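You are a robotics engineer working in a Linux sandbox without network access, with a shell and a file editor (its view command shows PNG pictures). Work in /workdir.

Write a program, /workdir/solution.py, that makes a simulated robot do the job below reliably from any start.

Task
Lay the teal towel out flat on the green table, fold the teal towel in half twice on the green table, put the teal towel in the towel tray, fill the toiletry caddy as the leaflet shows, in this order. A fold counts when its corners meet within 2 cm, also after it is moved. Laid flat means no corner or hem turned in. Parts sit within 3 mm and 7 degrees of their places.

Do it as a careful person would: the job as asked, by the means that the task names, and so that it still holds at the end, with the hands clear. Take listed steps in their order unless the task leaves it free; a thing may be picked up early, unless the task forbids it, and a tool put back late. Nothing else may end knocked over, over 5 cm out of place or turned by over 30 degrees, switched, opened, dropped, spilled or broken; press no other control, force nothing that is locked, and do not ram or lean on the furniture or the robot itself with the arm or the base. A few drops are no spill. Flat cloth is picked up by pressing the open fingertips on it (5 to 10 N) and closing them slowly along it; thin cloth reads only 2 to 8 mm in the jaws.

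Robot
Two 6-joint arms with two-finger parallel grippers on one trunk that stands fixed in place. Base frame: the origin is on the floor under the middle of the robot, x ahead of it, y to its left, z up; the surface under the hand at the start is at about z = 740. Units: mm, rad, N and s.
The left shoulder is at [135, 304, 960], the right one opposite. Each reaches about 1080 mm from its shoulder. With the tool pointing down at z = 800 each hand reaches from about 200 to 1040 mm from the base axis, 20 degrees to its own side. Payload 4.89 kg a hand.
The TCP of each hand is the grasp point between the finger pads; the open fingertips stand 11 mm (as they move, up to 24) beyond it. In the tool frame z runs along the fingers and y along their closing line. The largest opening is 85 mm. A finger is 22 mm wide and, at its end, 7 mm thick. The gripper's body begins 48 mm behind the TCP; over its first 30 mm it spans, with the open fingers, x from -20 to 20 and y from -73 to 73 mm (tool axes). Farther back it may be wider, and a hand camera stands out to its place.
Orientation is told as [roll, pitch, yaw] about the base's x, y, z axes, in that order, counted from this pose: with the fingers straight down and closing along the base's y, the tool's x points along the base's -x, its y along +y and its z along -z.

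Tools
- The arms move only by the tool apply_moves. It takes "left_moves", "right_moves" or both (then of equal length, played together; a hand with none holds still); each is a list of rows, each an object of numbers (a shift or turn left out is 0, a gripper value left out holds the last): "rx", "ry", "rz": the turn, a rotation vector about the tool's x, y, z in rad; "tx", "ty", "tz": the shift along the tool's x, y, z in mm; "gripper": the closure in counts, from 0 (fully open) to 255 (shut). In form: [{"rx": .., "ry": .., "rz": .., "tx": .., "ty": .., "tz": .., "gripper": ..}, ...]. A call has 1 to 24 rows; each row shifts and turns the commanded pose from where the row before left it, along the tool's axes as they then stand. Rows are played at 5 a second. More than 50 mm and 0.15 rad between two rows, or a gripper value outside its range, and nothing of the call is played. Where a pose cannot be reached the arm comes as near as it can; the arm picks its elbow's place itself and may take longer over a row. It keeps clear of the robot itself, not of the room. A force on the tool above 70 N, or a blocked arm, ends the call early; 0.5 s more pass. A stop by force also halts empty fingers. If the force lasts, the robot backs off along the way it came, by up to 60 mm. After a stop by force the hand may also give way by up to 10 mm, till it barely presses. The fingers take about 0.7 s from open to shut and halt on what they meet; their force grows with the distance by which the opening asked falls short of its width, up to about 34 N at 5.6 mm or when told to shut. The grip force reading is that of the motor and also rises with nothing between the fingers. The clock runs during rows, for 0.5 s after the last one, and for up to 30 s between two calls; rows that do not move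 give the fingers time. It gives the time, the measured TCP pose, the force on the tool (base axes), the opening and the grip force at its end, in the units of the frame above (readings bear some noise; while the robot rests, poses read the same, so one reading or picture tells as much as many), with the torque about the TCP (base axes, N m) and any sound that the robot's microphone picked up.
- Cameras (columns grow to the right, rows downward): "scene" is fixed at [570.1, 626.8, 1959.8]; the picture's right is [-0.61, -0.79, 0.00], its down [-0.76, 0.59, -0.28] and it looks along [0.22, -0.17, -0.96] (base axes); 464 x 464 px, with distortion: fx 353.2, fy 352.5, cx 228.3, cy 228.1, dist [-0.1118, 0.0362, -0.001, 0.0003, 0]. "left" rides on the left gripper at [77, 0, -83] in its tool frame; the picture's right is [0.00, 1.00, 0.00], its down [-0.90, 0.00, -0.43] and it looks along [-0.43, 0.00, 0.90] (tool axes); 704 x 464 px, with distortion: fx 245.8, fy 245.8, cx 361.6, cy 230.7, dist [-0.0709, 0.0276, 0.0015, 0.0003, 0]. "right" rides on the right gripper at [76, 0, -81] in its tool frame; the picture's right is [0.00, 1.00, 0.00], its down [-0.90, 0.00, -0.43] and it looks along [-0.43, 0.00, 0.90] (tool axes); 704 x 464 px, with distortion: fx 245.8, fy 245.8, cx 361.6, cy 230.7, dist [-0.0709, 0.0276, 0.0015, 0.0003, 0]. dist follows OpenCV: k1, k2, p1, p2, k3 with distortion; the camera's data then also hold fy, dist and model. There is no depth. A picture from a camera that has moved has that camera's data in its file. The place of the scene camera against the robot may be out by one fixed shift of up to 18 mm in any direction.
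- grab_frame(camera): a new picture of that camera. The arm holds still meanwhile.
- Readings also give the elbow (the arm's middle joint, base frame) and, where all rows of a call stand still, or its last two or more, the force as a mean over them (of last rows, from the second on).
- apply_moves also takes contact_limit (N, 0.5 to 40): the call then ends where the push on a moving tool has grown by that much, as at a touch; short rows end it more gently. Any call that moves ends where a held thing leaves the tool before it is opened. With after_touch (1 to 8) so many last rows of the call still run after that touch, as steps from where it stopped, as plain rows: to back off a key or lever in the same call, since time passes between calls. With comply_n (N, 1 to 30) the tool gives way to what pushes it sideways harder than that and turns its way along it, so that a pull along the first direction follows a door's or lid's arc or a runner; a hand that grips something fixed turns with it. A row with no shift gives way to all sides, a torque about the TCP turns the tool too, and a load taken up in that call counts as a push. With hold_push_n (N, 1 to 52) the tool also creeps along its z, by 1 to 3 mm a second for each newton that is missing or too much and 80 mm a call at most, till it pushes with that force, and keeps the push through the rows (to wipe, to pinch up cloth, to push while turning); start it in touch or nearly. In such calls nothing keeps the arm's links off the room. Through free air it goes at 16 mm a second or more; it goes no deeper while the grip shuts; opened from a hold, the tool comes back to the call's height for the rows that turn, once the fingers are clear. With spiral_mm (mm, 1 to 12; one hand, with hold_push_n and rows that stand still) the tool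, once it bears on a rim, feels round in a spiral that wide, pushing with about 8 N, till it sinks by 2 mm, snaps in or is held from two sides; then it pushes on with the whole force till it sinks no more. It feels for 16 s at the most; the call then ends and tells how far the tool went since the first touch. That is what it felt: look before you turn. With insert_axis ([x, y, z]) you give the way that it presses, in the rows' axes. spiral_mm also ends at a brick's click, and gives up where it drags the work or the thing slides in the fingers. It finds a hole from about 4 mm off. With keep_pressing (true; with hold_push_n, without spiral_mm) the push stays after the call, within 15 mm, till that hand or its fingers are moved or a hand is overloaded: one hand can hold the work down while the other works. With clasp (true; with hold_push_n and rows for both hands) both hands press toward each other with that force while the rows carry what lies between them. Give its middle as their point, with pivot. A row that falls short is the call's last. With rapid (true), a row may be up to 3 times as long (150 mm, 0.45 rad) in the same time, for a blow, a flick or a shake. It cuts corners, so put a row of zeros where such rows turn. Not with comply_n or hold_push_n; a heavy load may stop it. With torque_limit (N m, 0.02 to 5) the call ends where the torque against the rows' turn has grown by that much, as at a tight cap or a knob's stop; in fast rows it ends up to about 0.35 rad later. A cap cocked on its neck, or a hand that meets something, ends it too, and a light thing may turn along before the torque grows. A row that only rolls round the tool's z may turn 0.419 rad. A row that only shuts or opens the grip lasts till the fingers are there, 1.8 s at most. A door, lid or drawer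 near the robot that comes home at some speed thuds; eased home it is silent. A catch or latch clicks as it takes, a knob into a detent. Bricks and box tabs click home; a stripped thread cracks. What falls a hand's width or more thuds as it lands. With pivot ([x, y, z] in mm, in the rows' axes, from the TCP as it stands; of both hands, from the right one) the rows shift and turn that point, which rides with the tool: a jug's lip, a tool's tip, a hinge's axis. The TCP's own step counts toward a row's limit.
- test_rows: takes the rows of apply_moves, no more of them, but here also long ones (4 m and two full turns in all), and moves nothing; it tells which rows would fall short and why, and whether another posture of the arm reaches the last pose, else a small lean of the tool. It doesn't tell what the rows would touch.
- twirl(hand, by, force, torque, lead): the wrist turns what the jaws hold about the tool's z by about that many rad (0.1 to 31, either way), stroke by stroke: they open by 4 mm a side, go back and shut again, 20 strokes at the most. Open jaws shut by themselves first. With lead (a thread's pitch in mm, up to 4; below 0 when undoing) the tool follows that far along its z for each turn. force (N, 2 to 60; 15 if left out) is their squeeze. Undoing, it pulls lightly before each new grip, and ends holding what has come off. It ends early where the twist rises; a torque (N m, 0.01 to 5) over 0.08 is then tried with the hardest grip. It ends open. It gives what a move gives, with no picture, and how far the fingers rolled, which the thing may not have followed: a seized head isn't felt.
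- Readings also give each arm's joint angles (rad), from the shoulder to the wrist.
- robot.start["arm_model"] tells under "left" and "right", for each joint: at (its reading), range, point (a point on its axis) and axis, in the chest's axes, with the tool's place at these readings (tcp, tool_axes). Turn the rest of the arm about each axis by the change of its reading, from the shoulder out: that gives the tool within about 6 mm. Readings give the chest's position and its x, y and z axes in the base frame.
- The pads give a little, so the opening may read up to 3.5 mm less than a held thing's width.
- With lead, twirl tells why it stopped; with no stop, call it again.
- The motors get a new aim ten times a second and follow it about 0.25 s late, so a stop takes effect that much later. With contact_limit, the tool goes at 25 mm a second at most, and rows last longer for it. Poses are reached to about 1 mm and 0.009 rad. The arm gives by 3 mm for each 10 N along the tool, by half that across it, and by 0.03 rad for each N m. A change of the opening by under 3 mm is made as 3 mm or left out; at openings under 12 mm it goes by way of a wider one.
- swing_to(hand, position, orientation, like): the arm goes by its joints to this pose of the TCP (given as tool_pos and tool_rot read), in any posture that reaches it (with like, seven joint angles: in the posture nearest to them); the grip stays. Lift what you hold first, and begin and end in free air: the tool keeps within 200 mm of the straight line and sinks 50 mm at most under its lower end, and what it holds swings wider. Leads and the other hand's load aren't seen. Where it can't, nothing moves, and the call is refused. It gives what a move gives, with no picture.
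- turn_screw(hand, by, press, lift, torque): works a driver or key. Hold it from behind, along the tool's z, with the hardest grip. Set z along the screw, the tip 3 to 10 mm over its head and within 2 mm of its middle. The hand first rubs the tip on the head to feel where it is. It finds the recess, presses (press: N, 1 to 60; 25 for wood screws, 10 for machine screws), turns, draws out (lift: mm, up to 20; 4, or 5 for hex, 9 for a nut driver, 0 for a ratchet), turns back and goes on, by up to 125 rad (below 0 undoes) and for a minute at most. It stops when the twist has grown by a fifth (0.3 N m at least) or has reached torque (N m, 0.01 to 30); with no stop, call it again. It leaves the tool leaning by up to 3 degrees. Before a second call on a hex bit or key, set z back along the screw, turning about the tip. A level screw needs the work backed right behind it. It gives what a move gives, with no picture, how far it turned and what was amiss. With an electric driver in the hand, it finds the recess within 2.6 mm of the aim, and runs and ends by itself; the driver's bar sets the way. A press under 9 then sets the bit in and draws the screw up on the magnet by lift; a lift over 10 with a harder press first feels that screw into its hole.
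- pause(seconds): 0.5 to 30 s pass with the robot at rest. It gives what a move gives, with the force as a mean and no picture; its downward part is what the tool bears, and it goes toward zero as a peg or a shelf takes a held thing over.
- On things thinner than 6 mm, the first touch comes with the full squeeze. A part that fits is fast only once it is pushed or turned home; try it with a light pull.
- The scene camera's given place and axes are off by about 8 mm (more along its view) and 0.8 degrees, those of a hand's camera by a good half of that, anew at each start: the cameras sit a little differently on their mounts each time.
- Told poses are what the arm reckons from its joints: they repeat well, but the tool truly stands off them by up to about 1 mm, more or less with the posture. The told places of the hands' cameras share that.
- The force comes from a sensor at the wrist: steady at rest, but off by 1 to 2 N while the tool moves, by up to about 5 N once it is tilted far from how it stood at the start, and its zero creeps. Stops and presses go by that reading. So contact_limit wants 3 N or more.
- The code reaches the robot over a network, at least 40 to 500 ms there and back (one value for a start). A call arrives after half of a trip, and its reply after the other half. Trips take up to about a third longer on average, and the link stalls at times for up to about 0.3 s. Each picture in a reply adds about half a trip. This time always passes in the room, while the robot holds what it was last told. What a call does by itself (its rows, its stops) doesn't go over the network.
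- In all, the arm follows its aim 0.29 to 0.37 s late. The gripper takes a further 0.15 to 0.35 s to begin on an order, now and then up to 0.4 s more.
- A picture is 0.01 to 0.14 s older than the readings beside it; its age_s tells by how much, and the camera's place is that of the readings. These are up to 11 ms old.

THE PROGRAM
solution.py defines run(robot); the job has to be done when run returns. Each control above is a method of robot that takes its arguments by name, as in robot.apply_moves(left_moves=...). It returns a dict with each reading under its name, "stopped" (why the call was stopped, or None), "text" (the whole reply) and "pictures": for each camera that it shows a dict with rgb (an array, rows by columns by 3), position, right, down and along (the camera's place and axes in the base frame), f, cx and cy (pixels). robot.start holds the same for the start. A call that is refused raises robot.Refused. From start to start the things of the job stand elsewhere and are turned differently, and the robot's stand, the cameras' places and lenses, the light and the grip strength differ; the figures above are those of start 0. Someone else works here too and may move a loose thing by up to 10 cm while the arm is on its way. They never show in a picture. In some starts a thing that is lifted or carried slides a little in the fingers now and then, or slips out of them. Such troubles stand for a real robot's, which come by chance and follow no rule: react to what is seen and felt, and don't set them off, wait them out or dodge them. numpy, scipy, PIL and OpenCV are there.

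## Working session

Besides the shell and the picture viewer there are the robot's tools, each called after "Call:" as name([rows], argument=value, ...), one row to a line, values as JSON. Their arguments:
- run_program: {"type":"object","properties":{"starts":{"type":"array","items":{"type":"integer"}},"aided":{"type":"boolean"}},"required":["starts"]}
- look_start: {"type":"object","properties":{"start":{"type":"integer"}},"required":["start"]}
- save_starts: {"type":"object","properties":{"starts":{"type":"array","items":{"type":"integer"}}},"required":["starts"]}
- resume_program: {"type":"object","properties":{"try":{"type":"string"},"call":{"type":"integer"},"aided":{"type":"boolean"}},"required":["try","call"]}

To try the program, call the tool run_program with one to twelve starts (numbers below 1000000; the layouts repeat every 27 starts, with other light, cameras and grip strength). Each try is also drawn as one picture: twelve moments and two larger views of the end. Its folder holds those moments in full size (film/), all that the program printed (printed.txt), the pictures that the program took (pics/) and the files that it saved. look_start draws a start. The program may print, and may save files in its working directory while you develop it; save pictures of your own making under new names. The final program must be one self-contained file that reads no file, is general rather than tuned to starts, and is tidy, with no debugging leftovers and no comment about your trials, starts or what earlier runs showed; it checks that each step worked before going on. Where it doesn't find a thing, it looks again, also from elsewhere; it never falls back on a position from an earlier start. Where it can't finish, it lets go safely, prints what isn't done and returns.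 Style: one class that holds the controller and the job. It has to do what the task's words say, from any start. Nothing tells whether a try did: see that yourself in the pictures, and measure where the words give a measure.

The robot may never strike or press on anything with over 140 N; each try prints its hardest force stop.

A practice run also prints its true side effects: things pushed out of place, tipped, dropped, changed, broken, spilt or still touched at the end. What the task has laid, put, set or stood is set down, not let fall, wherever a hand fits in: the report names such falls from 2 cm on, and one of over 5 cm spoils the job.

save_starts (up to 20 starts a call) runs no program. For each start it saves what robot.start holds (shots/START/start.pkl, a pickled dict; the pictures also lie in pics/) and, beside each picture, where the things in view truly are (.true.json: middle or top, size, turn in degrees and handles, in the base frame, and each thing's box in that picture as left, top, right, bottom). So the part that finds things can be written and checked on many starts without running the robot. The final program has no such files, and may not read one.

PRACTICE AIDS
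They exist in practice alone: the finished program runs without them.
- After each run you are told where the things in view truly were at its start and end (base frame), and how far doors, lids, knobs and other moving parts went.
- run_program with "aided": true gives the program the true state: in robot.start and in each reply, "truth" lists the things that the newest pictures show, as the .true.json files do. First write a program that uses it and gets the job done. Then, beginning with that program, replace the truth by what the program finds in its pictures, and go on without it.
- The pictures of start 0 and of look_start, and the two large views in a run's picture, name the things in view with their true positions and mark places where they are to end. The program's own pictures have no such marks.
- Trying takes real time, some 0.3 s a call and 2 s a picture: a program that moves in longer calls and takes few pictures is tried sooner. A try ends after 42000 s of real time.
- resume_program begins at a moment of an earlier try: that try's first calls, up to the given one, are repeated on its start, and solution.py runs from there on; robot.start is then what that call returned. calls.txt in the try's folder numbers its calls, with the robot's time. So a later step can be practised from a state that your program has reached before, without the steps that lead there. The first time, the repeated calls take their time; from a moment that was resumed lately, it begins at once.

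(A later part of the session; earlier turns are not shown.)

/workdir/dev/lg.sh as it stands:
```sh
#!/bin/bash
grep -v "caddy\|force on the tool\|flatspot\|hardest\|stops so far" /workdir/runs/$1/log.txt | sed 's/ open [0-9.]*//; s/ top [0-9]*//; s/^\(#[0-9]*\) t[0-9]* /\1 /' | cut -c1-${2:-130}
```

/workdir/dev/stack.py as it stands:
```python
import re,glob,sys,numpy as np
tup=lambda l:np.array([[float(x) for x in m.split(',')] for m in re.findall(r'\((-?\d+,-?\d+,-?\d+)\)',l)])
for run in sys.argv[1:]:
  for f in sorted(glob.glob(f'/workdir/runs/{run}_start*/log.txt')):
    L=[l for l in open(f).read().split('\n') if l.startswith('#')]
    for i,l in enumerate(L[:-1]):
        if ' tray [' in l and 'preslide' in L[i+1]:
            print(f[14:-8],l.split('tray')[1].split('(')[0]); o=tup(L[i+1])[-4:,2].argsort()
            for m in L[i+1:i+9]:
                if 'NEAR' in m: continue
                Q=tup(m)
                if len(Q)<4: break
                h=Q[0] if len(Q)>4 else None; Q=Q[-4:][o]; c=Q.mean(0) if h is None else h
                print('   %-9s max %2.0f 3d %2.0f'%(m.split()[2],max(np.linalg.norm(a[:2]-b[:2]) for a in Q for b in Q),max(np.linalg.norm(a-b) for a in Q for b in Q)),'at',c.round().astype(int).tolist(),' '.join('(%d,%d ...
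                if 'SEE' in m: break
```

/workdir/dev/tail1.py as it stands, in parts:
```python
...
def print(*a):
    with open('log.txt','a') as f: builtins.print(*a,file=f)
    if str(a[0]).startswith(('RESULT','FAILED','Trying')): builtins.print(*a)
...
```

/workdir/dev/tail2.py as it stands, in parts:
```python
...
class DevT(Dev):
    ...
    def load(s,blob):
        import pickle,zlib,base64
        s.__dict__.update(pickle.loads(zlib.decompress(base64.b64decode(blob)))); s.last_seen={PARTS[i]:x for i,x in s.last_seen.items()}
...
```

```bash
cd /workdir; sed -n 400,540p src/30_towel.py; cat src/35_job.py src/90_run.py
```

```text
        edge = shape.line[(offsets[:, 0] < -10) & (offsets[:, 0] > -200) & (np.abs(offsets[:, 1]) < 20)]
        return np.r_[corner.point, (bearing(straight_line(edge[edge[:, 0].argsort()])[1]) + expected[2]) / 2]

    def fold_across(self, end):
        """First fold: take the near corners, draw the towel over the table's edge and bring them back onto its far end."""
        spot = self.fold_spot()
        width = self.take_end(*end)
        held = self.drape(spot, width)
        self.carry(held(285, 200), held(250, 175), held(215, 165), step=25, rest=2)
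        spot = self.lower_edge(np.r_[placed(spot, (TOWEL_WIDTH, 0)), spot[2] + .02], 1)
        self.carry(*(self.square(*placed(spot, [(-14 - width, y - 4), (-11, y)]), height, -spot[2])
                     for y, height in ((211, 159), (137, 149), (80, 106), (45, 64), (26, 24))), step=20, rest=2)
        self.let_go(HANDS)
        return placed(spot, (-TOWEL_WIDTH / 2, TOWEL_LENGTH / 4))

    def slide(self, point, offset, opening=70):
        """Press lightly on something low at a point of the table, and slide it by an offset."""
        tip = self.world(point)
        yaw = self.heading + PI / 2 + PI * (not self.can_turn_to(tip[:2], self.heading + PI / 2))
        self.go(*aim('left', tip + 110 * UP, yaw, 0), opening=opening, rest=0)
        self.go(*aim('left', tip + 38 * UP, yaw, 0), step=25)
        self.go(*aim('left', tip - 12 * UP, yaw, 0), step=4, contact_limit=3.5, rest=0)
        self.shift(['left'], self.world(offset) - self.world((0, 0)), step=12, hold_push_n=3, rest=2)
        self.shift(['left'], 90 * UP, step=25, rest=0)

    def sideways(self, point, height, degrees, lean):
        """The left hand pointing along a direction of the table, one finger under the other."""
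        toward = self.heading - math.radians(degrees)
        axes = attitude(toward + PI / 2, lean * unit(toward))
        return {'left': (self.world(point, height) - TIP * axes[:, 2], axes)}

    def take_side(self, shape):
        """Take the side edge of the once folded towel.

        A pinch would shift the loose corners against each other, so they are slid over the table's edge and clamped.
        """
        near, far, other, _ = (corner.point for corner in self.rectangle(shape))
        hem = shape.line[np.abs(shape.line[:, 0] - near[0] - 25) < 20, 1].min()
        offsets = np.array([(u, -OVERHANG - hem) for u in range(-30, 60, 2)])
        offset = offsets[(self.ease_of_side_grip(far + offsets + (12, -33)) - np.abs(offsets[:, 0]) / 5).argmax()]
        self.slide((near + other) / 2 + (0, 65), offset)
        corner, shape = self.corner_near(self.overview(far + offset + (50, -110), 270, 30), far + offset, 30, 2)
        side = shape.line[(np.abs(shape.line[:, 0] - corner.point[0]) < 40) & (np.abs(shape.line[:, 1] - 20) < 15)].mean(0)
        spot = np.r_[corner.point, bearing(corner.point - side) - PI / 2]
        back = (spot[1] + 4) / math.cos(spot[2]) + 22 * math.tan(spot[2])
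        if not 12 < far[1] - hem - back < 34:
            raise RuntimeError('the towel did not slide as far as it should')
        grip = placed(spot, (22, -back))
        self.move(self.sideways(grip - (0, 45), 150, 85, .9), self.sideways(grip - (4, 45), 6, 85, 1.33), opening=85, rest=0)
        self.move(self.sideways(grip, 6, 85, 1.33), step=15)
        self.set_fingers(['left'], 0)
        self.pinch({'right': outward('right', self.world(placed(spot, (12, -33)), 6), .22, PI / 2 - .1)}, 40)
        if self.opening('left') < 4 or self.opening('right') < 5:
            raise RuntimeError('the fingers caught only one layer')

    def fold_along(self, shape):
        """Second fold: take the side edge, turn the towel in the air, draw it over the table's edge and fold it."""
        u = self.lane_edge(330 if self.variant % 2 else 215) + 36
        self.take_side(shape)
        right = self.tip('right')[:2]
        width = self.span() - 3

        def held(at, height, back=0.0, degrees=140, lean=.7, nearer=0, lower=0):
            left = at + turned((math.sqrt(width ** 2 - nearer ** 2 - lower ** 2), -nearer), -back)
            return {'right': self.square(at, left, height, back, .3)['right'], **self.sideways(left, height - lower, degrees, lean)}

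        clear = right[0] + 75 - self.strain('right', right + (75, 0), 1045)
        self.carry(held(right + (30, 0), 70, PI / 2, 88, 1.15), step=20, rest=0)
        self.carry(held((clear, right[1]), 200, .45 * PI, 97, 1.0), held((clear, right[1] - 40), 305, .3 * PI, 120, .9),
                   held((u, -45), 310, 0, 150, .9, lower=20), step=30, rest=4)
        way = (((-45, 130, 0), (20, 75, 4), (200, 55, 12), (300, 50, 16), (255, 95, 14), (200, 112, 12)) if self.variant % 2 else
               ((-45, 230, 0), (45, 215, 2), (115, 195, 5), (255, 120, 14), (200, 112, 12)))
        self.carry(*(held((u, v), height, nearer=nearer, lower=20 - nearer) for v, height, nearer in way),
                   held((u, 158), 110, 0, 148, .75, 10, 6), step=22, rest=2)
        spot = np.array([u + width + 20, 48, 0])
        for arc in (((110, 104, 148, .75, 8), (70, 79, 155, .8, 9), (46, 53, 162, .85, 10)), ((40, 32, 165, .85, 12),)):
            spot = self.lower_edge(spot, 2)
            self.carry(*(held(placed(spot, (-13 - width, y)), height, -spot[2], degrees, lean, nearer)
                         for y, height, degrees, lean, nearer in arc), step=20, rest=2)
        self.set_fingers(['left'], 30)
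        self.shift(['left'], -60 * self.pose('left')[1][:, 2] - 12 * UP, step=15, rest=0)
        self.let_go(HANDS)
        return placed(spot, (-TOWEL_LENGTH / 4, TOWEL_WIDTH / 4))

    # ------------------------------------------------------------ into the tray

    def find_tray(self):
        """The tray's middle and its turn, counted so that its short side runs about along u; None if it is not seen."""
        colours = set(PALETTE) - {'table', 'grey'}
        for centre in ((300, 210), (380, 210), (300, 120), (300, 320)):
            views = self.overview(np.array(centre), 380)
            low, high = (share(views, colours, self.world(MAP, height)) > .5 for height in (0, TRAY_HEIGHT))
            patch = largest(ndimage.binary_opening(low & high & (MAP[..., 0] > 0) & (np.abs(MAP[..., 1] - 250) < 246), iterations=3))
            if patch.any():
                middle, sides, degrees = cv2.minAreaRect(MAP[patch].astype(np.float32))
                if norm(np.sort(sides) - TRAY_INSIDE - 12) < 20:
                    return np.r_[middle, wrap(math.radians(degrees + 90 * (sides[0] > sides[1])), PI)]
        return None

    def take_stack(self, shape):
        """Slide the folded towel's loose corners over the table's edge, scoop them up, clamp them and lift the towel."""
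        corner = self.rectangle(shape)[2].point
        self.slide(corner + (-95, 65), (0, -46 - corner[1]))
        corner = self.corner_near(self.overview(corner * (1, 0) + (-40, 0), 240, 30), (corner[0], -42), 50, 3)[0].point

        def held(ahead, height):
            return self.sideways((corner[0] - 42, -1) + ahead * unit(math.radians(142)), height, 142, 1.2)

        self.move(held(-80, 140), held(-100, -4), opening=85)
        self.move(held(0, -4), held(0, 35), step=15)
        self.set_fingers(['left'], 0)
        self.carry(held(10, 80), held(55, 160), held(70, 245), step=20)

    def put_in_tray(self, shape):
        """Lay the folded towel into the tray, drawing it from as far out as the arm reaches toward the near corner."""
        tray = self.find_tray()
        if tray is None:
            raise RuntimeError('the towel tray was not found')
        self.take_stack(shape)
        degrees = math.degrees(tray[2]) + 50
        aside = np.clip(degrees - math.degrees(self.heading - azimuth('left', self.world(tray[:2]))), -15, 15)

        def held(ahead, height, far=1.0):
            point = placed(tray, (-84, -112)) + (55 + ahead) * unit(math.radians(degrees))
            return self.sideways(point, height, degrees - far * aside, .95 + .25 * far)

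        run = next(run for run in range(260, -260, -5) if posture('left', *held(run, 215)['left'])[0] < MAX_STRETCH)
        pace = 70 if self.variant // 2 else 48
        self.carry(held(run - 2 * pace, 235), held(run - 2 * pace, 228), step=30, rest=6)
        self.carry(held(run - pace, 228), held(run, 224), held(run - 5, 195),
                   *(held(part * run, height, far) for part, height, far in (
                       (.78, 172, .9), (.55, 150, .8), (.38, 124, .6), (.22, 98, .4), (.1, 72, .2), (0, 48, 0))),
                   step=pace + 1, rest=2, **({'rapid': True} if pace > 50 else {}))
        self.set_fingers(['left'], 44)
        self.move(held(-60, 76, 0), held(-75, 150, 0), step=12)
        return tray[:2]

    # ------------------------------------------------------------ the towel's part of the job

    def lies_in_tray(self, shape):
        tray = self.find_tray()
        return tray is not None and outside(turned(shape.line - tray[:2], -tray[2]), TRAY_INSIDE).max() < 6

    def do_towel(self, rounds=40):
        """Look at the towel and take the step that its state calls for, till it lies folded in the tray.

        A poor fold is made anew; each time, the next one is judged a little less strictly.
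        """
        folds, lays, mishaps, slack = 0, 0, 0, 6.0
        for _ in range(rounds):
            shape = self.see_towel(*self.towel_view)
            self.towel_view = WHOLE_LANE
            stowed = folds == 2 and shape.line[:, 0].max() > 200
            if folds and not self.is_folded(shape, folds, slack + 10 * stowed):
                shape = self.see_towel(shape.line.mean(0), 330, 2 * folds + stowed)
                if not self.is_folded(shape, folds, slack + 10 * stowed):
                    folds, slack = 0, slack + 1
                    continue
            if stowed and self.lies_in_tray(shape):
                return
            end = self.free_end(shape)
            if stowed or mishaps > 2:
                folds, end = 0, None
            try:
                if folds == 2:
                    self.towel_view = self.put_in_tray(shape), 300, 5
                elif folds == 1:
                    self.towel_view, folds = (self.fold_along(shape), 260, 4), 2
                elif end and self.is_flat(shape):
                    self.towel_view, folds, lays = (self.fold_across(end), 330, 2), 1, 0
                elif end and lays < 3:
                    lays += 1
                    self.spread(self.take_end(*end))
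                else:
                    lays = 0
                    self.open_out(shape, mishaps)
                mishaps = 0
            except RuntimeError as mishap:
                print(f'Trying again: {mishap}.')
                mishaps += 1
                self.put_down()
        raise RuntimeError('the towel does not lie folded in its tray')


def run(robot):
    Housekeeper(robot).work()
```

```bash
cd /workdir; grep -n "def lowest_tips" -A32 src_029/*.py | cut -d- -f3- | head -80; grep -n "def take_tail" -A75 src_029/30_towel.py | cut -d- -f2-; cat dev/tail1.py dev/tail2.py; cat dev/mk.py; cat dev/build.sh
```

```text
src_029/00_head.py:303:def lowest_tips(mask, points):
    """The downward tips of the largest patch in a mask over an upright grid of points, its rows rising."""
    mask = largest(ndimage.binary_opening(mask))
    rows = ndimage.gaussian_filter1d(np.where(mask.any(0), mask.argmax(0), len(mask)).astype(float), .7)
    tips = np.flatnonzero((rows == ndimage.minimum_filter1d(rows, 21)) & (rows < rows.min() + 50) & mask.any(0))
    return [points[mask[:, column].argmax(), column] for column in tips]


def crossing(one, other):
    """Where two rays, each given by its start and a point near its target, pass each other, and by how much they miss."""
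    (a, along_a), (b, along_b) = ((start, through - start) for start, through in (one, other))
    spans = np.linalg.lstsq(np.c_[along_a, -along_b], b - a, rcond=None)[0].clip(.7, 1.3)
    a, b = a + spans[0] * along_a, b + spans[1] * along_b
    return (a + b) / 2, norm(a - b)


def straight_line(points):
    """A point on the line through some points, its direction from the first to the last, and their scatter."""
    centre = points.mean(0)
    _, spread, axes = np.linalg.svd(points - centre, full_matrices=False)
    return centre, axes[0] * np.sign(axes[0] @ (points[-1] - points[0])), spread[1] / math.sqrt(len(points))


def trace(mask):
    """The outline, the convex corners and the area of the largest patch in a mask over MAP."""
    mask = largest(ndimage.binary_opening(mask))
    if mask.sum() < 1500:
        return None
    columns, rows = max(cv2.findContours(mask.astype(np.uint8), cv2.RETR_EXTERNAL, cv2.CHAIN_APPROX_NONE)[0], key=len)[:, 0].T
    line = ndimage.gaussian_filter1d(MAP[rows, columns], 1, axis=0, mode='wrap')
    run = np.cumsum(norm(line - np.roll(line, 1, 0)))
    line = np.stack([np.interp(np.arange(0, run[-1], 2), run, axis, period=run[-1]) for axis in line.T], -1)
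    before, after = line - np.roll(line, 9, 0), np.roll(line, -9, 0) - line
301:    def take_tail(self, hand, hang):
        """Clamp the lowest corner of the towel that hangs from the other hand over a point of the table."""
        toward = azimuth(hand, self.world(hang)) - .9 * (hand == 'left')
        ahead = raised(unit(toward), 0)
        aside = np.cross(UP, ahead)

        def level(tip, lean, roll=0.0):
            return {hand: outward(hand, tip, lean, roll) if hand == 'right' else aim(hand, tip, toward + PI, toward, lean)}

        sideways, heights = np.meshgrid(np.arange(-170, 171, 1.5), np.arange(40, 470, 1.5))
        curtain = self.world(hang) + heights[..., None] * UP + sideways[..., None] * aside
        for _ in range(3):
            rays = []
            for side in (-60, 60):
                self.move(level(self.world(hang, 260) - 230 * ahead + side * aside, 1.45, .2), opening=85, rest=5)
                view = self.look(hand)
                rays.append([(view['position'], tip) for tip in lowest_tips(sample(view, view['tint'], curtain)[..., 0] < -.125, curtain)])
            crossings = [crossing(*pair) for pair in itertools.product(*rays)]
            if not crossings:
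                raise RuntimeError('the hanging towel was not found')
            tail = min(crossings, key=lambda found: found[0][2] + 5 * found[1] + .5 * norm(self.on_table(found[0]) - hang))[0]
            self.move(level(tail - 80 * ahead + 32 * UP, 1.25), level(tail + 16 * ahead + 16 * UP, 1.25), step=25)
            self.set_fingers([hand], 0)
            if self.has_cloth(hand):
                return
        raise RuntimeError("the towel's lowest corner was not caught")

    def take_flap(self, expected):
        """With the left hand, take the corner that shares a short edge with the right hand's; then spread the towel."""
        corner, _ = self.corner_near(self.overview(expected + (40, -20), 300, 40), expected, 80)
        turn = bearing(corner.inward) - PI / 4
        right, left = self.tip('right')[:2], corner.point + turned((10, INSET), turn)
        self.pinch({'left': self.square(right, left, 0, PI / 2 - turn)['left']})
        width = min(norm(self.tip('left') - self.tip('right')), 225)

        def held(offset, height, back):
            return {'right': outward('right', self.world(right + offset, height), .5),
                    'left': self.square(right, right + offset + width * unit(-back), height, back)['left']}

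        self.carry({'left': self.square(right, left, 90, PI / 2 - turn)['left'], 'right': self.pose('right')},
                   held((20, -10), 200, .42 * PI), held((25, -60), 380, .2 * PI), held((20, -180), 460, 0), step=30, rest=0)
        self.spread(width, stretch=True)

    # ------------------------------------------------------------ folding

    def lower_edge(self, expected, layers):
        """The corner toward u of the edge that lies on the table, and that edge's turn, as a spot."""
        corner, shape = self.corner_near([self.look()], expected[:2], 60, layers)
        offsets = turned(shape.line - corner.point, -expected[2])
        edge = shape.line[(offsets[:, 0] < -10) & (offsets[:, 0] > -200) & (np.abs(offsets[:, 1]) < 20)]
        return np.r_[corner.point, (bearing(straight_line(edge[edge[:, 0].argsort()])[1]) + expected[2]) / 2]

    def fold_across(self, end):
        """First fold: take the near corners, draw the towel over the table's edge and bring them back onto its far end."""
        spot = self.fold_spot()
        width = self.take_end(*end)
        held = self.drape(spot, width)
        self.carry(held(285, 200), held(250, 175), held(215, 165), step=25, rest=2)
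        spot = self.lower_edge(np.r_[placed(spot, (TOWEL_WIDTH, 0)), spot[2] + .02], 1)
        self.carry(*(self.square(*placed(spot, [(-13 - width, y), (-13, y)]), height, -spot[2])
                     for y, height in ((211, 159), (137, 149), (81, 106), (48, 64), (29, 24))), step=20, rest=2)
        self.let_go(HANDS)
        return placed(spot, (-TOWEL_WIDTH / 2, TOWEL_LENGTH / 4))

    def slide(self, point, offset):
        """Press lightly on the folded towel and slide it over the table."""
        def pressing(height):
            return aim('left', self.world(point, height), self.heading + PI / 2, 0)

        self.go(*pressing(90), opening=70, rest=0)
        self.go(*pressing(30), step=25)
        self.go(*pressing(-12), step=4, contact_limit=3.5, rest=0)
        self.shift(['left'], self.world(offset) - self.world((0, 0)), step=12, hold_push_n=3, rest=2)
        self.shift(['left'], 90 * UP, step=25, rest=0)

    def sideways(self, point, height, degrees, lean):


# ======================= dev harness
import builtins
def print(*a):
    with open('log.txt','a') as f: builtins.print(*a,file=f)
    if str(a[0]).startswith(('RESULT','FAILED','Trying')): builtins.print(*a)
np.set_printoptions(precision=1,suppress=True,linewidth=200)
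NAMES=dict(zip([p.name for p in PARTS],['shampoo bottle','conditioner bottle','shower gel bottle','body lotion bottle','lip balm tin','cotton bud pot','soap dish','pot lid','lavender soap']))
class Spy:
    def __init__(s,r): s.r=r; s.start=r.start; s.truth={t['name']:t for t in r.start.get('truth') or []}; s.Refused=r.Refused; s.n=0; s.pics=0; s.was={}; s.watch=True; s.hard=''; s.time=0
    def __getattr__(s,name):
        def call(**kw):
            r=getattr(s.r,name)(**kw); s.n+=1; s.time=r.get('time',s.time)
            for t in r.get('truth') or []:
                s.truth[t['name']]=t
                if s.watch and t['name']!='teal towel' and ('centre' in t or 'top' in t):
                    t=dict(t,centre=t.get('centre',t.get('top')))
                    o=s.was.setdefault(t['name'],t)
                    if norm(np.subtract(t['centre'],o['centre']))>3: print('RESULT MOVED #%d'%s.n,t['name'],np.subtract(t['centre'],o['centre']).round().tolist()); s.was[t['name']]=t
            if 'left_tool_pos' in r:
                extra=[l for l in r['text'].split('chest axes')[-1].split('\n')[1:] if l and 'changed by as much' not in l and 'stops so far' not in l]
                extra+=[l for l in r['text'].split('\n') if 'out of reach' in l]
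                hard=[l for l in extra if 'hardest press' in l]; extra=[l for l in extra if 'hardest press' not in l]
                if hard and hard[0]!=s.hard: s.hard=hard[0]; print('RESULT #%d'%s.n,hard[0])
                if extra or (r['stopped'] and not kw.get('contact_limit')): print('    #%d'%s.n,str(r['stopped'])[:70],'|',' | '.join(extra)[:260])
            return r
        return call
_fit=fit_outline; LASTFIT=[None]
def fit_outline(*a,**k):
    r=_fit(*a,**k); LASTFIT[0]=r; return r
class Dev(Housekeeper):
    def T(s,n): return s.robot.truth.get(NAMES.get(n,n))
    def say(s,*a): print('#%d t%d'%(s.robot.n,s.robot.time),*a)
    def inspect(s,part):
        r=super().inspect(part); t=s.T(part.name)
        s.say('inspect',part.name,r[0],'lying' if r[1] else '', (np.r_[r[0][:2]-t['centre'][:2],r[0][2]-t['foot_top_z'][1]],t['yaw'],t['tilt']) if t else ''); return r
    def take(s,part,pose,yaw):
        r=super().take(part,pose,yaw); s.say(' take',r,'check',LASTFIT[0][0][:2]-pose[:2],'%.2f'%LASTFIT[0][1],'at',s.pose('left')[0]-pose[:3],'open',s.opening('left'),s.reading['left_gripper_force']); return r
    def settle(s,point,axes,drop):
        n=s.robot.n; super().settle(point,axes,drop); p,R=s.pose('left'); s.say('  settle',s.robot.n-n,point-p-drop*R[:,2])
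    def track_caddy(s,views):
        old=s.caddy.copy(); r=super().track_caddy(views); s.say('  caddy',r,'%.2f'%LASTFIT[0][1],(s.caddy-old)*[1,1,1,57.3]); return r
    def seat(s,part,axes,drop,offset):
        r=super().seat(part,axes,drop,offset); p,R=s.pose('left')
        s.say(' seat',r,'foot over caddy top %.1f'%(p[2]-drop-s.caddy[2]),'xy',(p+drop*R[:,2])[:2]-s.place_of(part),'F',s.reading['left_force'],'open',s.opening('left')); return r
    def report(s):
        c=s.T('toiletry caddy')
        if not c: return
        a=math.radians(c['yaw']); print('caddy',c['centre'],c['yaw'],c['tilt'])
        for p in PARTS:
            t=s.T(p.name); print('  %-15s'%p.name,turned(np.subtract(t['centre'][:2],c['centre'][:2]),-a)-p.place,t['foot_top_z'],'yaw',wrap(t['yaw']-c['yaw'],360),'tilt',t['tilt'])
def fmt(a): return '('+','.join('%d'%round(x) for x in np.ravel(a))+')'
class DevT(Dev):
    def tw(s,tag):
        t=s.T('teal towel')
        if not t: return s.say(tag)
        K=np.array(t['own_corners']); Q=np.c_[s.on_table(K),K[:,2]-740]
        s.say(tag,' '.join(fmt(q) for q in Q),'open',t['lies_open'],'top',int(t['top_z']-740))
        return Q
    def see_towel(s,*a,**k):
        r=super().see_towel(*a,**k); s.save(); s.tw('SEE'); print('      area %.3f'%(r.area/295/410),'box',fmt(np.sort(cv2.minAreaRect(r.line.astype(np.float32))[1])),'room %d'%s.room(r.line).min(),' '.join(fmt(c.point)+'f%.0f'%c.flaw for c in r.corners)); return r
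    def corner_near(s,views,point,*a):
        try: r=super().corner_near(views,point,*a)
        finally: s.tw('NEAR '+fmt(point))
        print('      found',r[0].point,'f%.0f'%r[0].flaw); return r
    def pinch(s,poses,*a,**k):
        try: super().pinch(poses,*a,**k)
        finally: s.say('pinch',*[h[0]+fmt(s.tip(h))+' o%.1f'%s.opening(h) for h in poses],'|',*['x%d l%.2f'%(wrap(math.degrees(s.heading-bearing(p[1][:,0])),360),norm(p[1][:2,2])) for p in poses.values()])
    def carry(s,*st,**k):
        try: super().carry(*st,**k)
        finally:
            e={h:s.pose(h)[0]-st[-1][h][0] for h in st[-1]}
            s.tw(' carry '+' '.join(h[0]+fmt(s.tip(h))+(' OFF'+fmt(e[h]) if norm(e[h])>6 else '')+(' F%d'%norm(s.reading[h+'_force']) if norm(s.reading[h+'_force'])>6 else '') for h in st[0])+' |')
    def lay_tail(s,*a):
        r=super().lay_tail(*a); c=r[0]; s.say('tail',fmt(c.point),'f%.0f'%c.flaw,'in %.0f'%math.degrees(bearing(c.inward)),'d %.0f'%r[1]); return r
    def do_caddy(s):
        s.robot.watch=False; super().do_caddy()
    def calibrate(s,h):
        super().calibrate(h); s.say('cal',h,s.caddy*[1,1,1,57.3],s.mount[h]*[1,1,1,57.3,57.3,57.3],'%.2f'%LASTFIT[0][1])
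    def save(s):
        import pickle,zlib
        open('state.bin','wb').write(zlib.compress(pickle.dumps({k:({PARTS.index(p):x for p,x in v.items()} if k=='last_seen' else v) for k,v in s.__dict__.items() if k in('mount','tints','table_z','origin','heading','board','caddy','last_seen')})))
    def load(s,blob):
        import pickle,zlib,base64
        s.__dict__.update(pickle.loads(zlib.decompress(base64.b64decode(blob)))); s.last_seen={PARTS[i]:x for i,x in s.last_seen.items()}
    def slide(s,*a):
        s.tw(' preslide'); super().slide(*a); s.tw(' slid')
    def lower_edge(s,*a):
        r=super().lower_edge(*a); s.say('  lower',r*[1,1,57.3]); return r
    def take_side(s,*a):
        r=super().take_side(*a); s.tw(' side inset %.0f l%s o%.1f'%(0,fmt(s.tip('left')),s.opening('left'))); return r
    def label_facing(s,part,pose,views):
        r=super().label_facing(part,pose,views); t=s.T(part.name); s.say('  label err',t and '%.0f'%wrap(math.degrees(r)+90-t['yaw'],360)); return r
    def misplaced(s):
        r=super().misplaced(); print('RESULT misplaced',[p.name for p in r],'t%d'%s.robot.time); s.report(); return r
    def let_go(s,*a):
        super().let_go(*a); s.tw(' letgo')
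    def flat_spot(s):
        r=super().flat_spot(); s.say('  flatspot',r*[1,1,57.3]); return r
    def fold_spot(s):
        r=super().fold_spot(); s.say('  foldspot',r*[1,1,57.3]); return r
    def find_tray(s):
        r=super().find_tray(); t=s.T('towel tray inside'); s.say('tray',r if r is None else r*[1,1,57.3],t and (s.on_table(np.array(t['top'])),wrap(math.degrees(s.heading)-t['yaw'],180))); return r
    def gap(s,tag,pairs):
        Q=s.tw(tag)
        if Q is None: return
        if pairs==1:
            m=min(([(0,1),(3,2)],[(0,3),(1,2)]),key=lambda m:sum(norm(Q[i,:2]-Q[j,:2]) for i,j in m))
            out=sorted((Q[i,0],(Q[i]-Q[j])[:2]*np.sign(Q[i,2]-Q[j,2])) for i,j in m)
            print('RESULT',tag,'top-bottom',[o[1].round() .tolist() for o in out])
        else:
            Q=Q[Q[:,2].argsort()]; print('RESULT',tag,'max %.0f'%max(norm(a[:2]-b[:2]) for a in Q for b in Q),' '.join(fmt(q-Q[0]) for q in Q[1:]))
    def drape(s,*a):
        h=super().drape(*a); s.say('  drape',{n:np.round(c.cell_contents,1).tolist() for n,c in zip(h.__code__.co_freevars,h.__closure__) if n in('lead','width','roll')}); return h
    def is_flat(s,shape):
        r=super().is_flat(shape)
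        if r: print('RESULT flat t%d'%s.robot.time)
        return r
    forced=0
    def is_folded(s,shape,folds,slack):
        r=super().is_folded(shape,folds,slack); s.gap('fold%d v%d %s box%s t%d'%(folds,s.variant,r,fmt(np.sort(cv2.minAreaRect(shape.line.astype(np.float32))[1])),s.robot.time),folds)
        if folds==2 and s.forced:
            s.forced-=1; r=False
            if not s.forced: s.variant^=1
        return r
    def tauten(s,*a):
        b=s.span(); r=super().tauten(*a); s.tw(' tauten %.0f -> %.0f'%(b,r)); return r
    def fetch(s,*a):
        print('RESULT fetch'); super().fetch(*a)
    def nudge(s,part,pose):
        print('RESULT nudge',part.name); super().nudge(part,pose); s.say(' nudged by',s.last_seen[part][0]-pose)
    def face_label(s,part):
        n=s.robot.n; s.say('face',part.name); super().face_label(part)
        t,c=s.T(part.name),s.T('toiletry caddy')
        print(('RESULT ' if s.robot.n-n>12 else '')+'faced',part.name,s.robot.n-n,'yaw',wrap(t['yaw']-c['yaw'],360))
    def setup(k):
        k.get_bearings()
        t=k.T('green table'); k.say('table',k.on_table(np.array(t['top'])),'%.2f'%math.degrees(k.heading),'z %.1f'%k.table_z)
        k.say('parts',len(k.last_seen))
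import sys,pickle
# usage: mk.py ROUNDS start:variant ...   variant bit0 low drag, bit1 rapid, +4 forced refold & towel only
key=lambda n: round(sum(pickle.load(open(f'/workdir/shots/{n}/start.pkl','rb'))['left_tool_pos']),1)
var={key(a.split(':')[0]):int(a.split(':')[1]) for a in sys.argv[2:]}
open('/workdir/dev/r4.py','w').write(f'''def run(robot):
    k=DevT(Spy(robot)); v=next((v for c,v in {var}.items() if abs(sum(robot.start['left_tool_pos'])-c)<.4),0); k.variant=v%4; k.forced=v//4*2; k.setup()
    try:
        k.do_towel({sys.argv[1]}+v//4*4); print('RESULT towel done t%d'%k.robot.time)
        if v<4: k.do_caddy()
    except RuntimeError as e: print('FAILED',e)
    k.clear_away()
''')
print(var)
#!/bin/bash
cd /workdir; cat src/[0-8]*.py dev/tail1.py dev/tail2.py dev/$1.py > solution.py; python3 -m py_compile solution.py; python3 -m pyflakes solution.py 2>/dev/null
```

```bash
cd /workdir; grep -h "RESULT fold" runs/035_start*/log.txt | grep -v "^#" | awk '{$1="";print}' | head -70; python3 dev/stack.py 035 | cut -c1-150 | head -50
```

```text
 fold1 v1 True box(211,306) t444 top-bottom [[0.0, -0.0], [1.0, -1.0]]
 fold1 v1 True box(209,303) t505 top-bottom [[6.0, -11.0], [1.0, -3.0]]
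 fold2 v1 False box(163,210) t582 max 33 (2,12,13) (-13,-16,14) (2,13,19)
 fold2 v1 False box(163,210) t587 max 33 (2,12,13) (-13,-16,14) (2,13,19)
 fold1 v2 True box(208,303) t740 top-bottom [[3.0, 1.0], [-5.0, 2.0]]
 fold1 v2 True box(207,300) t806 top-bottom [[3.0, -1.0], [-4.0, -16.0]]
 fold1 v2 True box(207,302) t868 top-bottom [[3.0, -1.0], [-4.0, -14.0]]
 fold1 v2 True box(203,301) t928 top-bottom [[2.0, -1.0], [-4.0, -11.0]]
 fold1 v0 True box(207,307) t427 top-bottom [[6.0, 1.0], [6.0, 4.0]]
 fold2 v0 False box(147,217) t513 max 18 (13,-1,6) (13,1,15) (13,13,23)
 fold2 v0 False box(148,216) t519 max 18 (13,-1,6) (13,1,15) (13,13,23)
 fold1 v1 True box(207,302) t926 top-bottom [[3.0, 7.0], [-1.0, 16.0]]
 fold1 v1 True box(203,302) t987 top-bottom [[2.0, 2.0], [-1.0, 9.0]]
 fold1 v1 True box(203,301) t1043 top-bottom [[1.0, 1.0], [-1.0, 4.0]]
 fold1 v1 True box(202,300) t1098 top-bottom [[1.0, 3.0], [-2.0, 5.0]]
 fold1 v0 True box(208,305) t544 top-bottom [[12.0, 2.0], [1.0, 1.0]]
 fold2 v0 False box(151,214) t637 max 13 (3,-10,6) (9,-4,14) (1,3,23)
 fold2 v0 False box(151,219) t643 max 13 (3,-10,6) (9,-4,14) (1,3,23)
 fold1 v1 True box(211,305) t631 top-bottom [[1.0, -5.0], [-2.0, -6.0]]
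 fold2 v1 False box(164,212) t714 max 38 (-11,-16,4) (4,15,13) (8,18,18)
 fold2 v1 False box(166,212) t719 max 38 (-11,-16,4) (4,15,13) (8,18,18)
 fold1 v0 True box(210,303) t1059 top-bottom [[4.0, -4.0], [-1.0, -0.0]]
 fold2 v0 True box(152,207) t1139 max 15 (-4,-11,8) (1,-5,16) (3,3,20)
 fold2 v0 True box(157,204) t1201 max 25 (-10,3,7) (3,-4,16) (15,-1,18)
 fold1 v2 True box(210,304) t277 top-bottom [[5.0, -2.0], [-1.0, -3.0]]
 fold2 v2 True box(148,209) t357 max 11 (-1,-11,10) (2,-5,15) (2,-1,21)
 fold2 v2 True box(149,209) t362 max 11 (-1,-11,10) (2,-5,15) (2,-1,21)
 fold1 v0 True box(207,307) t272 top-bottom [[11.0, 7.0], [2.0, 2.0]]
 fold2 v0 False box(150,217) t351 max 26 (23,-4,6) (25,6,14) (11,16,21)
 fold2 v0 False box(150,219) t356 max 26 (23,-4,6) (25,6,14) (11,16,21)
 fold1 v1 True box(207,304) t392 top-bottom [[4.0, 1.0], [5.0, 2.0]]
 fold2 v1 True box(153,213) t475 max 13 (2,-12,6) (4,-12,14) (-1,-4,22)
 fold2 v1 True box(150,212) t539 max 24 (-21,-1,0) (-18,-16,10) (-6,-13,18)
 fold1 v3 True box(209,306) t1087 top-bottom [[1.0, 3.0], [-3.0, -1.0]]
 fold1 v3 False box(202,218) t1170 top-bottom [[-7.0, -13.0], [-21.0, 78.0]]
 fold1 v3 False box(199,218) t1175 top-bottom [[-7.0, -13.0], [-21.0, 78.0]]
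 fold1 v3 True box(209,306) t1408 top-bottom [[7.0, -3.0], [2.0, -1.0]]
 fold1 v3 True box(206,304) t1470 top-bottom [[6.0, -6.0], [3.0, -3.0]]
 fold1 v3 False box(155,234) t1556 top-bottom [[-10.0, -16.0], [0.0, -37.0]]
 fold1 v3 False box(146,239) t1560 top-bottom [[-10.0, -16.0], [0.0, -37.0]]
 fold1 v2 True box(209,305) t456 top-bottom [[3.0, -1.0], [-1.0, -1.0]]
 fold2 v2 True box(152,210) t535 max 17 (-2,-11,5) (8,1,9) (2,6,17)
 fold2 v2 True box(159,185) t592 max 27 (6,10,0) (16,-15,2) (23,-11,15)
035_start15  [301.2 240.8  27.2] 
   preslide  max 15 3d 20 at [34, 45, 14] (0,3,-11) (-4,-8,-3) (0,-2,5) (2,6,9)
   slid      max 19 3d 35 at [34, -36, -6] (0,12,-16) (-4,-6,-10) (2,-8,10) (4,2,16)
   carry     max 25 3d 28 at [-63, 42, 245] (18,-6,2) (19,-30,11) (29,-28,15) (30,-17,16)
   carry     max 24 3d 26 at [296, 185, 229] (-4,-18,3) (-27,-25,12) (-21,-33,15) (-10,-32,16)
   carry     max 22 3d 26 at [290, 157, 48] (2,-18,7) (-18,-28,20) (-10,-34,24) (-1,-29,23)
   SEE       max 24 3d 27 at [274, 104, 19] (-2,0,-10) (-12,3,-3) (0,-4,6) (12,0,8)
035_start20  [296.1 236.9 -22.1] 
   preslide  max 12 3d 22 at [49, 43, 14] (-1,7,-10) (1,-5,-4) (2,-5,4) (-2,3,12)
   slid      max 16 3d 27 at [50, -35, -10] (-2,9,-8) (0,-2,-10) (4,-6,0) (0,-2,18)
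   carry     max 23 3d 29 at [-45, 42, 245] (13,-14,3) (23,-33,12) (29,-31,20) (20,-24,15)
   carry     max 23 3d 28 at [278, 217, 229] (-17,-9,3) (-37,-16,11) (-36,-22,19) (-26,-18,14)
   carry     max 20 3d 28 at [225, 191, 49] (-17,-4,7) (-37,-4,21) (-34,-10,28) (-24,-8,21)
   SEE       max 24 3d 26 at [182, 189, 16] (12,7,-7) (-10,6,-7) (-8,-8,3) (6,-6,11)
035_start26  [332.1 242.3   8.3] 
   preslide  max 18 3d 21 at [28, 46, 13] (-2,1,-8) (-4,-10,-3) (6,2,1) (0,7,9)
   slid      max 10 3d 35 at [28, -31, -6] (-4,4,-13) (-4,-5,-13) (6,-1,4) (2,2,21)
   carry     max 18 3d 21 at [-63, 43, 245] (12,-15,3) (15,-31,9) (28,-24,13) (22,-14,14)
   carry     max 21 3d 21 at [288, 158, 228] (-17,-8,3) (-33,-9,9) (-30,-22,12) (-16,-21,13)
   carry     max 20 3d 21 at [294, 166, 49] (-13,-11,7) (-27,-16,16) (-20,-25,21) (-8,-21,19)
   SEE       max 28 3d 31 at [266, 146, 13] (-6,14,-4) (-11,4,-4) (5,-11,-2) (12,-7,11)
```

```bash
cd /workdir; nproc; ls runs | sed 's/_.*//' | uniq -c | tail -8; ls runs/035_start20 runs/035_start20/pics | head -30; python3 - <<'E'
import json,glob
f=sorted(glob.glob('/workdir/shots/0/pics/*scene*.true.json'))[0]
for t in (lambda d: d if isinstance(d,list) else d.get('things',d))(json.load(open(f))):
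    if isinstance(t,dict) and t.get('name')=='teal towel': print(t)
E
```

```text
2
      1 028
     11 029
     12 030
     12 031
     12 032
      1 033
      1 034
     12 035
runs/035_start20:
calls.txt
film
film.png
log.txt
pics
printed.txt
solution.py
state.bin

runs/035_start20/pics:
000_left.json
000_left.png
000_right.json
000_right.png
000_scene.json
000_scene.png
004_scene.json
004_scene.png
006_right.json
006_right.png
009_right.json
009_right.png
011_right.json
011_right.png
014_right.json
014_right.png
016_right.json
016_right.png
019_right.json
{'name': 'teal towel', 'centre': [816.0, 455.0, 764.0], 'corners': [[929.0, 456.0, 743.0], [836.0, 606.0, 746.0], [707.0, 436.0, 759.0], [774.0, 332.0, 749.0]], 'top_z': 808.0, 'own_corners': [[929.0, 456.0, 743.0], [792.0, 402.0, 742.0], [774.0, 332.0, 749.0], [836.0, 606.0, 746.0]], 'lies_open': 0.26, 'box': [184, 211, 258, 269]}
```

```bash
cd /workdir; dev/lg.sh 035_start20 170 | sed -n '/RESULT flat/,/towel done/p' | head -70; ls runs/035_start20/pics/*_left.png | sed 's/.*\///;s/_left.png//' | tr '\n' ' '
```

```text
RESULT flat t345
#130   foldspot [-185.   14.    0.]
#132 NEAR (133,35) (-165,24,6) (-179,438,11) (110,448,8) (131,38,3)
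      found [131.1  37. ] f4
#136 pinch r(-150,34,5) o2.7 l(117,45,5) o6.5 | x-8 l0.00 x2 l0.00
#137  carry r(-153,45,276) l(116,55,276) | (-166,47,280) (-159,253,11) (130,270,7) (130,55,272)
#138  carry r(-174,-84,425) l(94,-85,425) | (-187,-81,427) (-153,-55,21) (134,-66,42) (109,-86,420)
#139  carry r(-175,216,106) l(96,216,105) | (-188,216,110) (-155,0,-150) (134,-2,-136) (110,215,101)
#140   drape {'lead': 16.1, 'roll': 0.0, 'width': 268.2}
#141  carry r(-174,245,165) l(94,229,165) | (-187,243,169) (-170,30,7) (124,30,3) (109,228,161)
#142 NEAR (110,14) (-187,243,169) (-170,30,7) (124,30,3) (109,228,161)
      found [123.9  29.9] f5
#142   lower [123.9  29.9   0.4]
#143  carry r(-159,50,25) l(112,55,24) | (-172,51,29) (-171,31,7) (124,30,3) (126,54,20)
#145  letgo (-166,33,13) (-170,32,8) (124,30,3) (129,33,7)
#150 SEE (-166,33,13) (-170,32,8) (124,30,3) (129,33,7)
      area 0.501 box (207,304) room 7 (-170,32)f4 (-174,238)f9 (127,234)f5 (128,32)f8
#150 fold1 v1 True box(207,304) t392 (-166,33,13) (-170,32,8) (124,30,3) (129,33,7)
RESULT fold1 v1 True box(207,304) t392 top-bottom [[4.0, 1.0], [5.0, 2.0]]
#150  preslide (-166,33,13) (-170,32,8) (124,30,3) (129,33,7)
#156  slid (-166,-21,13) (-171,-22,5) (125,-18,-8) (129,-18,-2)
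#160 NEAR (-174,181) (-166,-21,13) (-171,-22,5) (125,-18,-8) (129,-18,-2)
      found [-165.8  184. ] f5
#167 pinch r(-153,151,5) o10.5 | x-85 l0.22
#167  side inset 0 l(-150,-4,6) o4.8 (-166,-21,12) (-171,-22,9) (121,-15,-6) (125,-14,1)
#168  carry r(-124,151,65) l(-123,-1,70) | (-139,-17,79) (-143,-18,76) (121,-15,-6) (125,-14,1)
#169  carry r(-149,-44,310) l(1,-45,291) | (5,-65,304) (5,-70,302) (35,-74,49) (28,-39,44)
#171  carry r(-148,157,111) l(4,149,104) | (6,130,119) (7,125,118) (51,58,13) (48,70,6)
#172 NEAR (23,48) (6,130,119) (7,125,118) (51,58,13) (48,70,6)
      found [51.2 57.9] f4
#172   lower [51.2 57.9  0.5]
#173  carry r(-115,103,53) l(39,94,53) | (46,75,67) (47,70,65) (49,39,13) (47,51,6)
#174 NEAR (51,58) (46,75,67) (47,70,65) (49,39,13) (47,51,6)
      found [48.8 37.8] f5
#174   lower [48.8 37.8 -3.2]
#175  carry r(-114,86,32) l(37,67,32) | (46,48,45) (48,44,44) (49,38,13) (48,50,6)
#179  letgo (47,46,26) (51,38,18) (50,38,10) (48,50,4)
#184 SEE (47,46,26) (51,38,18) (50,38,10) (48,50,4)
      area 0.251 box (153,213) room 57 (-154,62)f13 (-134,203)f8 (52,40)f6
#184 fold2 v1 True box(153,213) t475 (47,46,26) (51,38,18) (50,38,10) (48,50,4)
RESULT fold2 v1 True box(153,213) t475 max 13 (2,-12,6) (4,-12,14) (-1,-4,22)
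#188 tray [296.1 236.9 -22.1] (array([296.6, 237.1]), -21.72330953343578)
#188  preslide (47,46,26) (51,38,18) (50,38,10) (48,50,4)
#194  slid (50,-37,8) (54,-41,-10) (50,-37,-19) (48,-26,-17)
#198 NEAR (52,-42) (50,-37,8) (54,-41,-10) (50,-37,-19) (48,-26,-17)
      found [ 53.4 -34.7] f13
#202  carry l(-45,42,245) | (-25,18,260) (-16,11,265) (-22,9,257) (-32,28,248)
#204  carry l(278,217,229) | (252,199,243) (242,195,248) (241,201,240) (261,208,232)
#205  carry l(225,191,49) | (201,183,70) (191,181,77) (188,187,70) (208,187,56)
#211 SEE (187,183,27) (174,181,19) (172,195,9) (193,196,9)
      area 0.216 box (150,212) room -57 (171,187)f11 (226,245)f20 (281,345)f6 (360,314)f6 (393,260)f12 (301,110)f10
#211 fold2 v1 True box(150,212) t539 (187,183,27) (174,181,19) (172,195,9) (193,196,9)
RESULT fold2 v1 True box(150,212) t539 max 24 (-21,-1,0) (-18,-16,10) (-6,-13,18)
#215 tray [296.9 237.9 -21.8] (array([296.6, 237.1]), -21.72330953343578)
RESULT towel done t543
000 023 026 028 031 033 036 038 041 043 046 048 051 053 087 089 101 108 111 141 143 154 161 163 165 174 176 183 185 194 196 210 212 220 222 225 227 235 238 250 252 254 256 260 262 265 267 269 271 273 276 282 292 294 296 299 302 304 306 308 313 319 330 332 334 336 338 341 343 345 360 362 364 366 371 376 386 388 390 392 394 396 398 400 404 409 419 421 423 425 427 430 432 437 442 452 454 457 460 465 473 475 477 480 486 496 498 500 505 511 521 523 525 533 535 537 542 547 555 557 559 561 
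```

```bash
cd /workdir/runs/035_start20/pics; python3 -c "
import cv2,numpy as np
ims=[cv2.imread(f'{n}_left.png') for n in ('154','176','183','185','196','212')]
cv2.imwrite('/tmp/a.png',np.vstack([np.hstack(ims[i:i+2]) for i in (0,2,4)]))"
```

```text
(no output)
```

View /tmp/a.png

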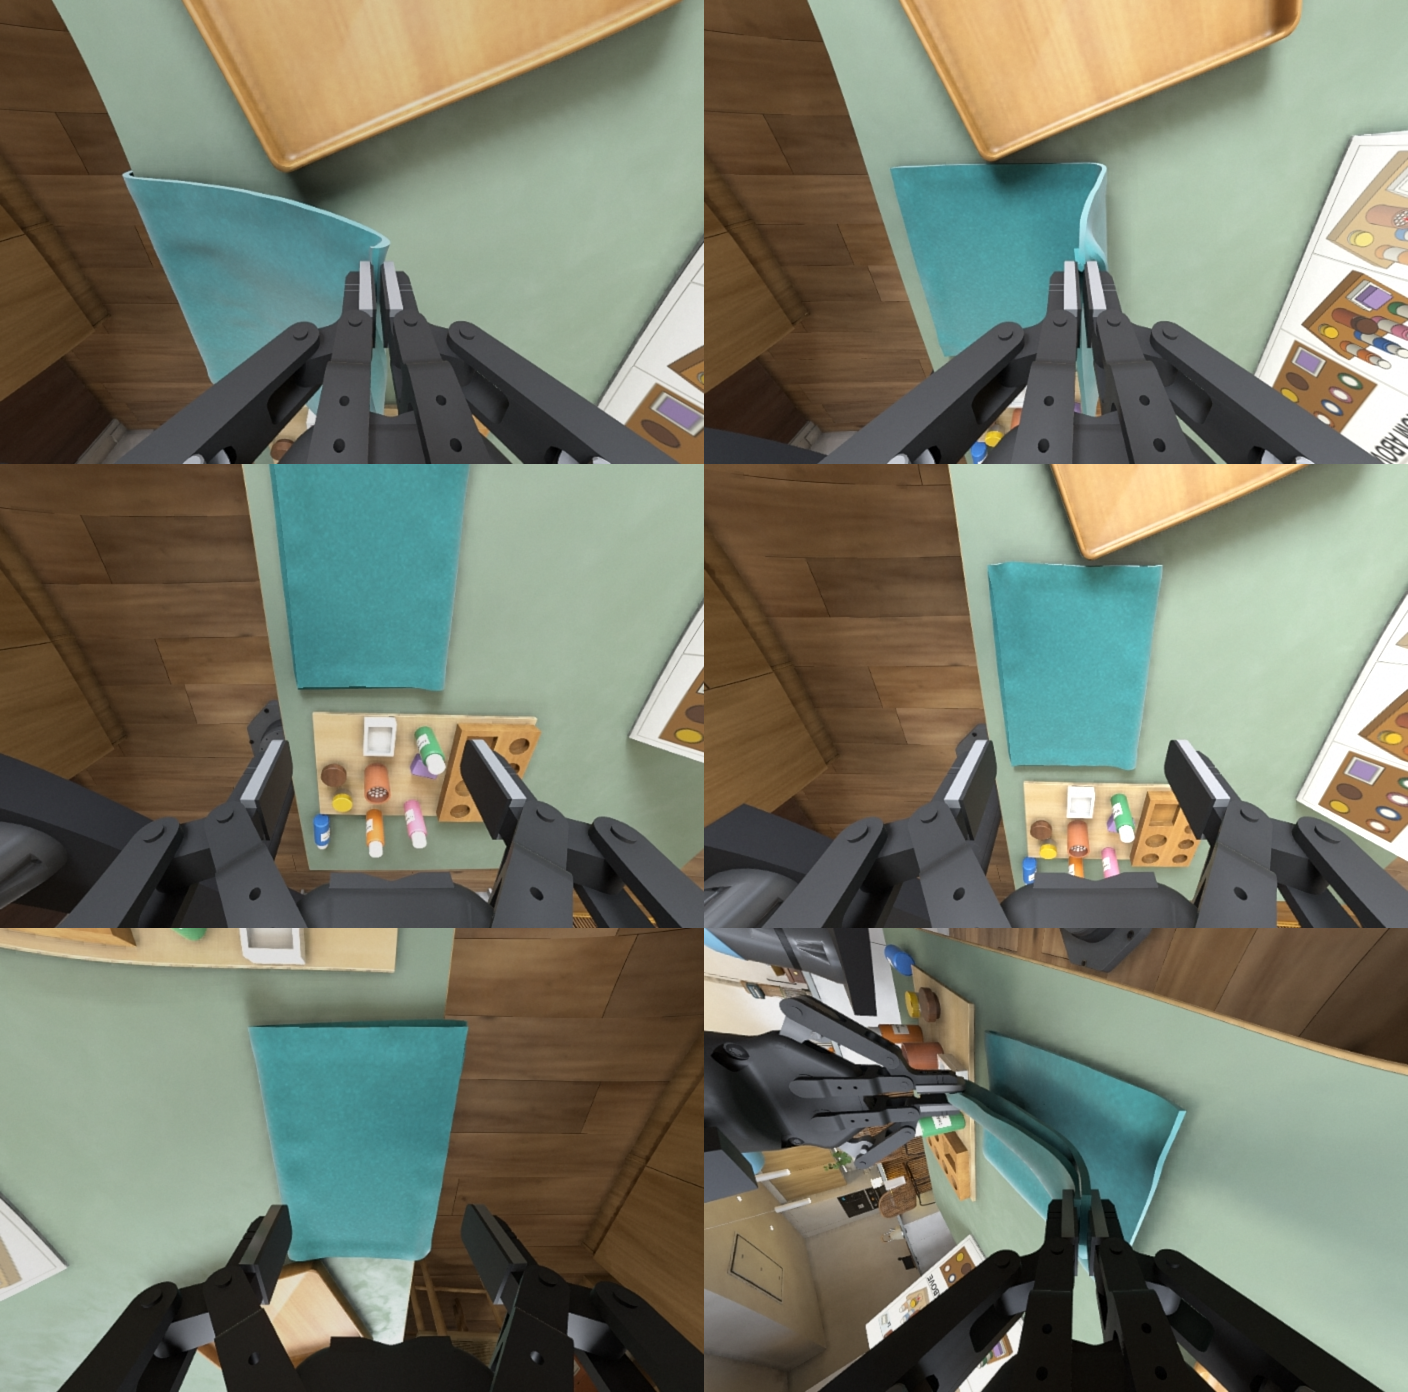

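```bash
cd /workdir; ls runs | sed 's/_.*//' | uniq -c | awk '{printf "%s:%s ",$2,$1}'; echo; for r in $(ls runs | sed 's/_.*//' | uniq); do f=$(ls -d runs/${r}_* | head -1)/solution.py; echo -n "$r: "; grep -A1 -E "def (.*tray.*|.*stack.*|transport.*|stow.*)\(" $f | grep -v "^--" | grep -v "find_tray\|lies_in_tray\|tray's middle" | tr -s ' ' | cut -c1-130 | tr '\n' '|' | cut -c1-330; echo; done | uniq -f1; ls dev; ls *.md notes* 2>/dev/null
```

```text
003:1 004:1 005:1 006:1 007:1 008:1 009:1 010:1 011:1 012:1 013:1 014:1 015:1 016:1 017:1 018:1 019:1 020:1 021:12 022:3 023:6 024:6 027:6 028:1 029:11 030:12 031:12 032:12 033:1 034:1 035:12 
003: 
023:  def put_in_tray(self, shape):| """Clamp the folded towel by its loose corners and lay it into the tray."""|

024:  def put_in_tray(self, shape):| """Clamp the folded towel by its loose corners and lay it into the tray."""|

027:  def put_in_tray(self, shape):| """Clamp the folded towel by its loose corners and lay it into the tray."""| middle, turn = self.tray|

028:  def put_in_tray(self, shape):| """Clamp the folded towel by its loose corners and lay it into the tray."""| middle, turn = self.tray|

029:  def put_in_tray(self, shape):| """Slide the folded towel's loose corners over the table's edge, clamp them and lay the towel into the tray."""| middle, turn = self.tray|

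030:  def put_in_tray(self, shape):| """Slide the folded towel's loose corners over the table's edge, clamp them and lay the towel into the tray."""| middle, turn = self.tray|

031:  def take_stack(self, shape):| """Slide the folded towel's loose corners over the table's edge, scoop them up, clamp them and lift the towel."""| def put_in_tray(self, shape):| """Lay the folded towel into the tray, drawing it from as far out as the arm reaches toward the near corner."""|

032:  def take_stack(self, shape):| """Slide the folded towel's loose corners over the table's edge, scoop them up, clamp them and lift the towel."""| def put_in_tray(self, shape):| """Lay the folded towel into the tray, drawing it from as far out as the arm reaches toward the near corner."""|

033:  def take_stack(self, shape):| """Slide the folded towel's loose corners over the table's edge, scoop them up, clamp them and lift the towel."""| def put_in_tray(self, shape):| """Lay the folded towel into the tray, drawing it from as far out as the arm reaches toward the near corner."""|

034:  def take_stack(self, shape):| """Slide the folded towel's loose corners over the table's edge, scoop them up, clamp them and lift the towel."""| def put_in_tray(self, shape):| """Lay the folded towel into the tray, drawing it from as far out as the arm reaches toward the near corner."""|

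035:  def take_stack(self, shape):| """Slide the folded towel's loose corners over the table's edge, scoop them up, clamp them and lift the towel."""| def put_in_tray(self, shape):| """Lay the folded towel into the tray, drawing it from as far out as the arm reaches toward the near corner."""|

base.py
build.sh
cal021.pkl
e1.py
e10.py
e11.py
e12.py
e13.py
e14.py
e15.py
e16.py
e17.py
e18.py
e19.py
e2.py
e3.py
e4.py
e5.py
e6.py
e7.py
e8.py
e9.py
fold1stat.py
foldstat.py
lab1.py
lab2.py
labels.py
lane.py
last.sh
lay.py
lay2.py
layouts.py
leaf.py
leaf2.py
lg.sh
map.py
mk.py
mock.py
mont.py
ortho.py
pinchstat.py
r1.py
r2.py
r3.py
r4.py
r5.py
reachtab.py
replay.py
stack.py
t1.py
tail1.py
tail2.py
tails.py
tailt.py
tailv.py
tray2.py
traytab.py
v1.py
v2.py
v3.py
v4.py
v5.py
vis.py
```

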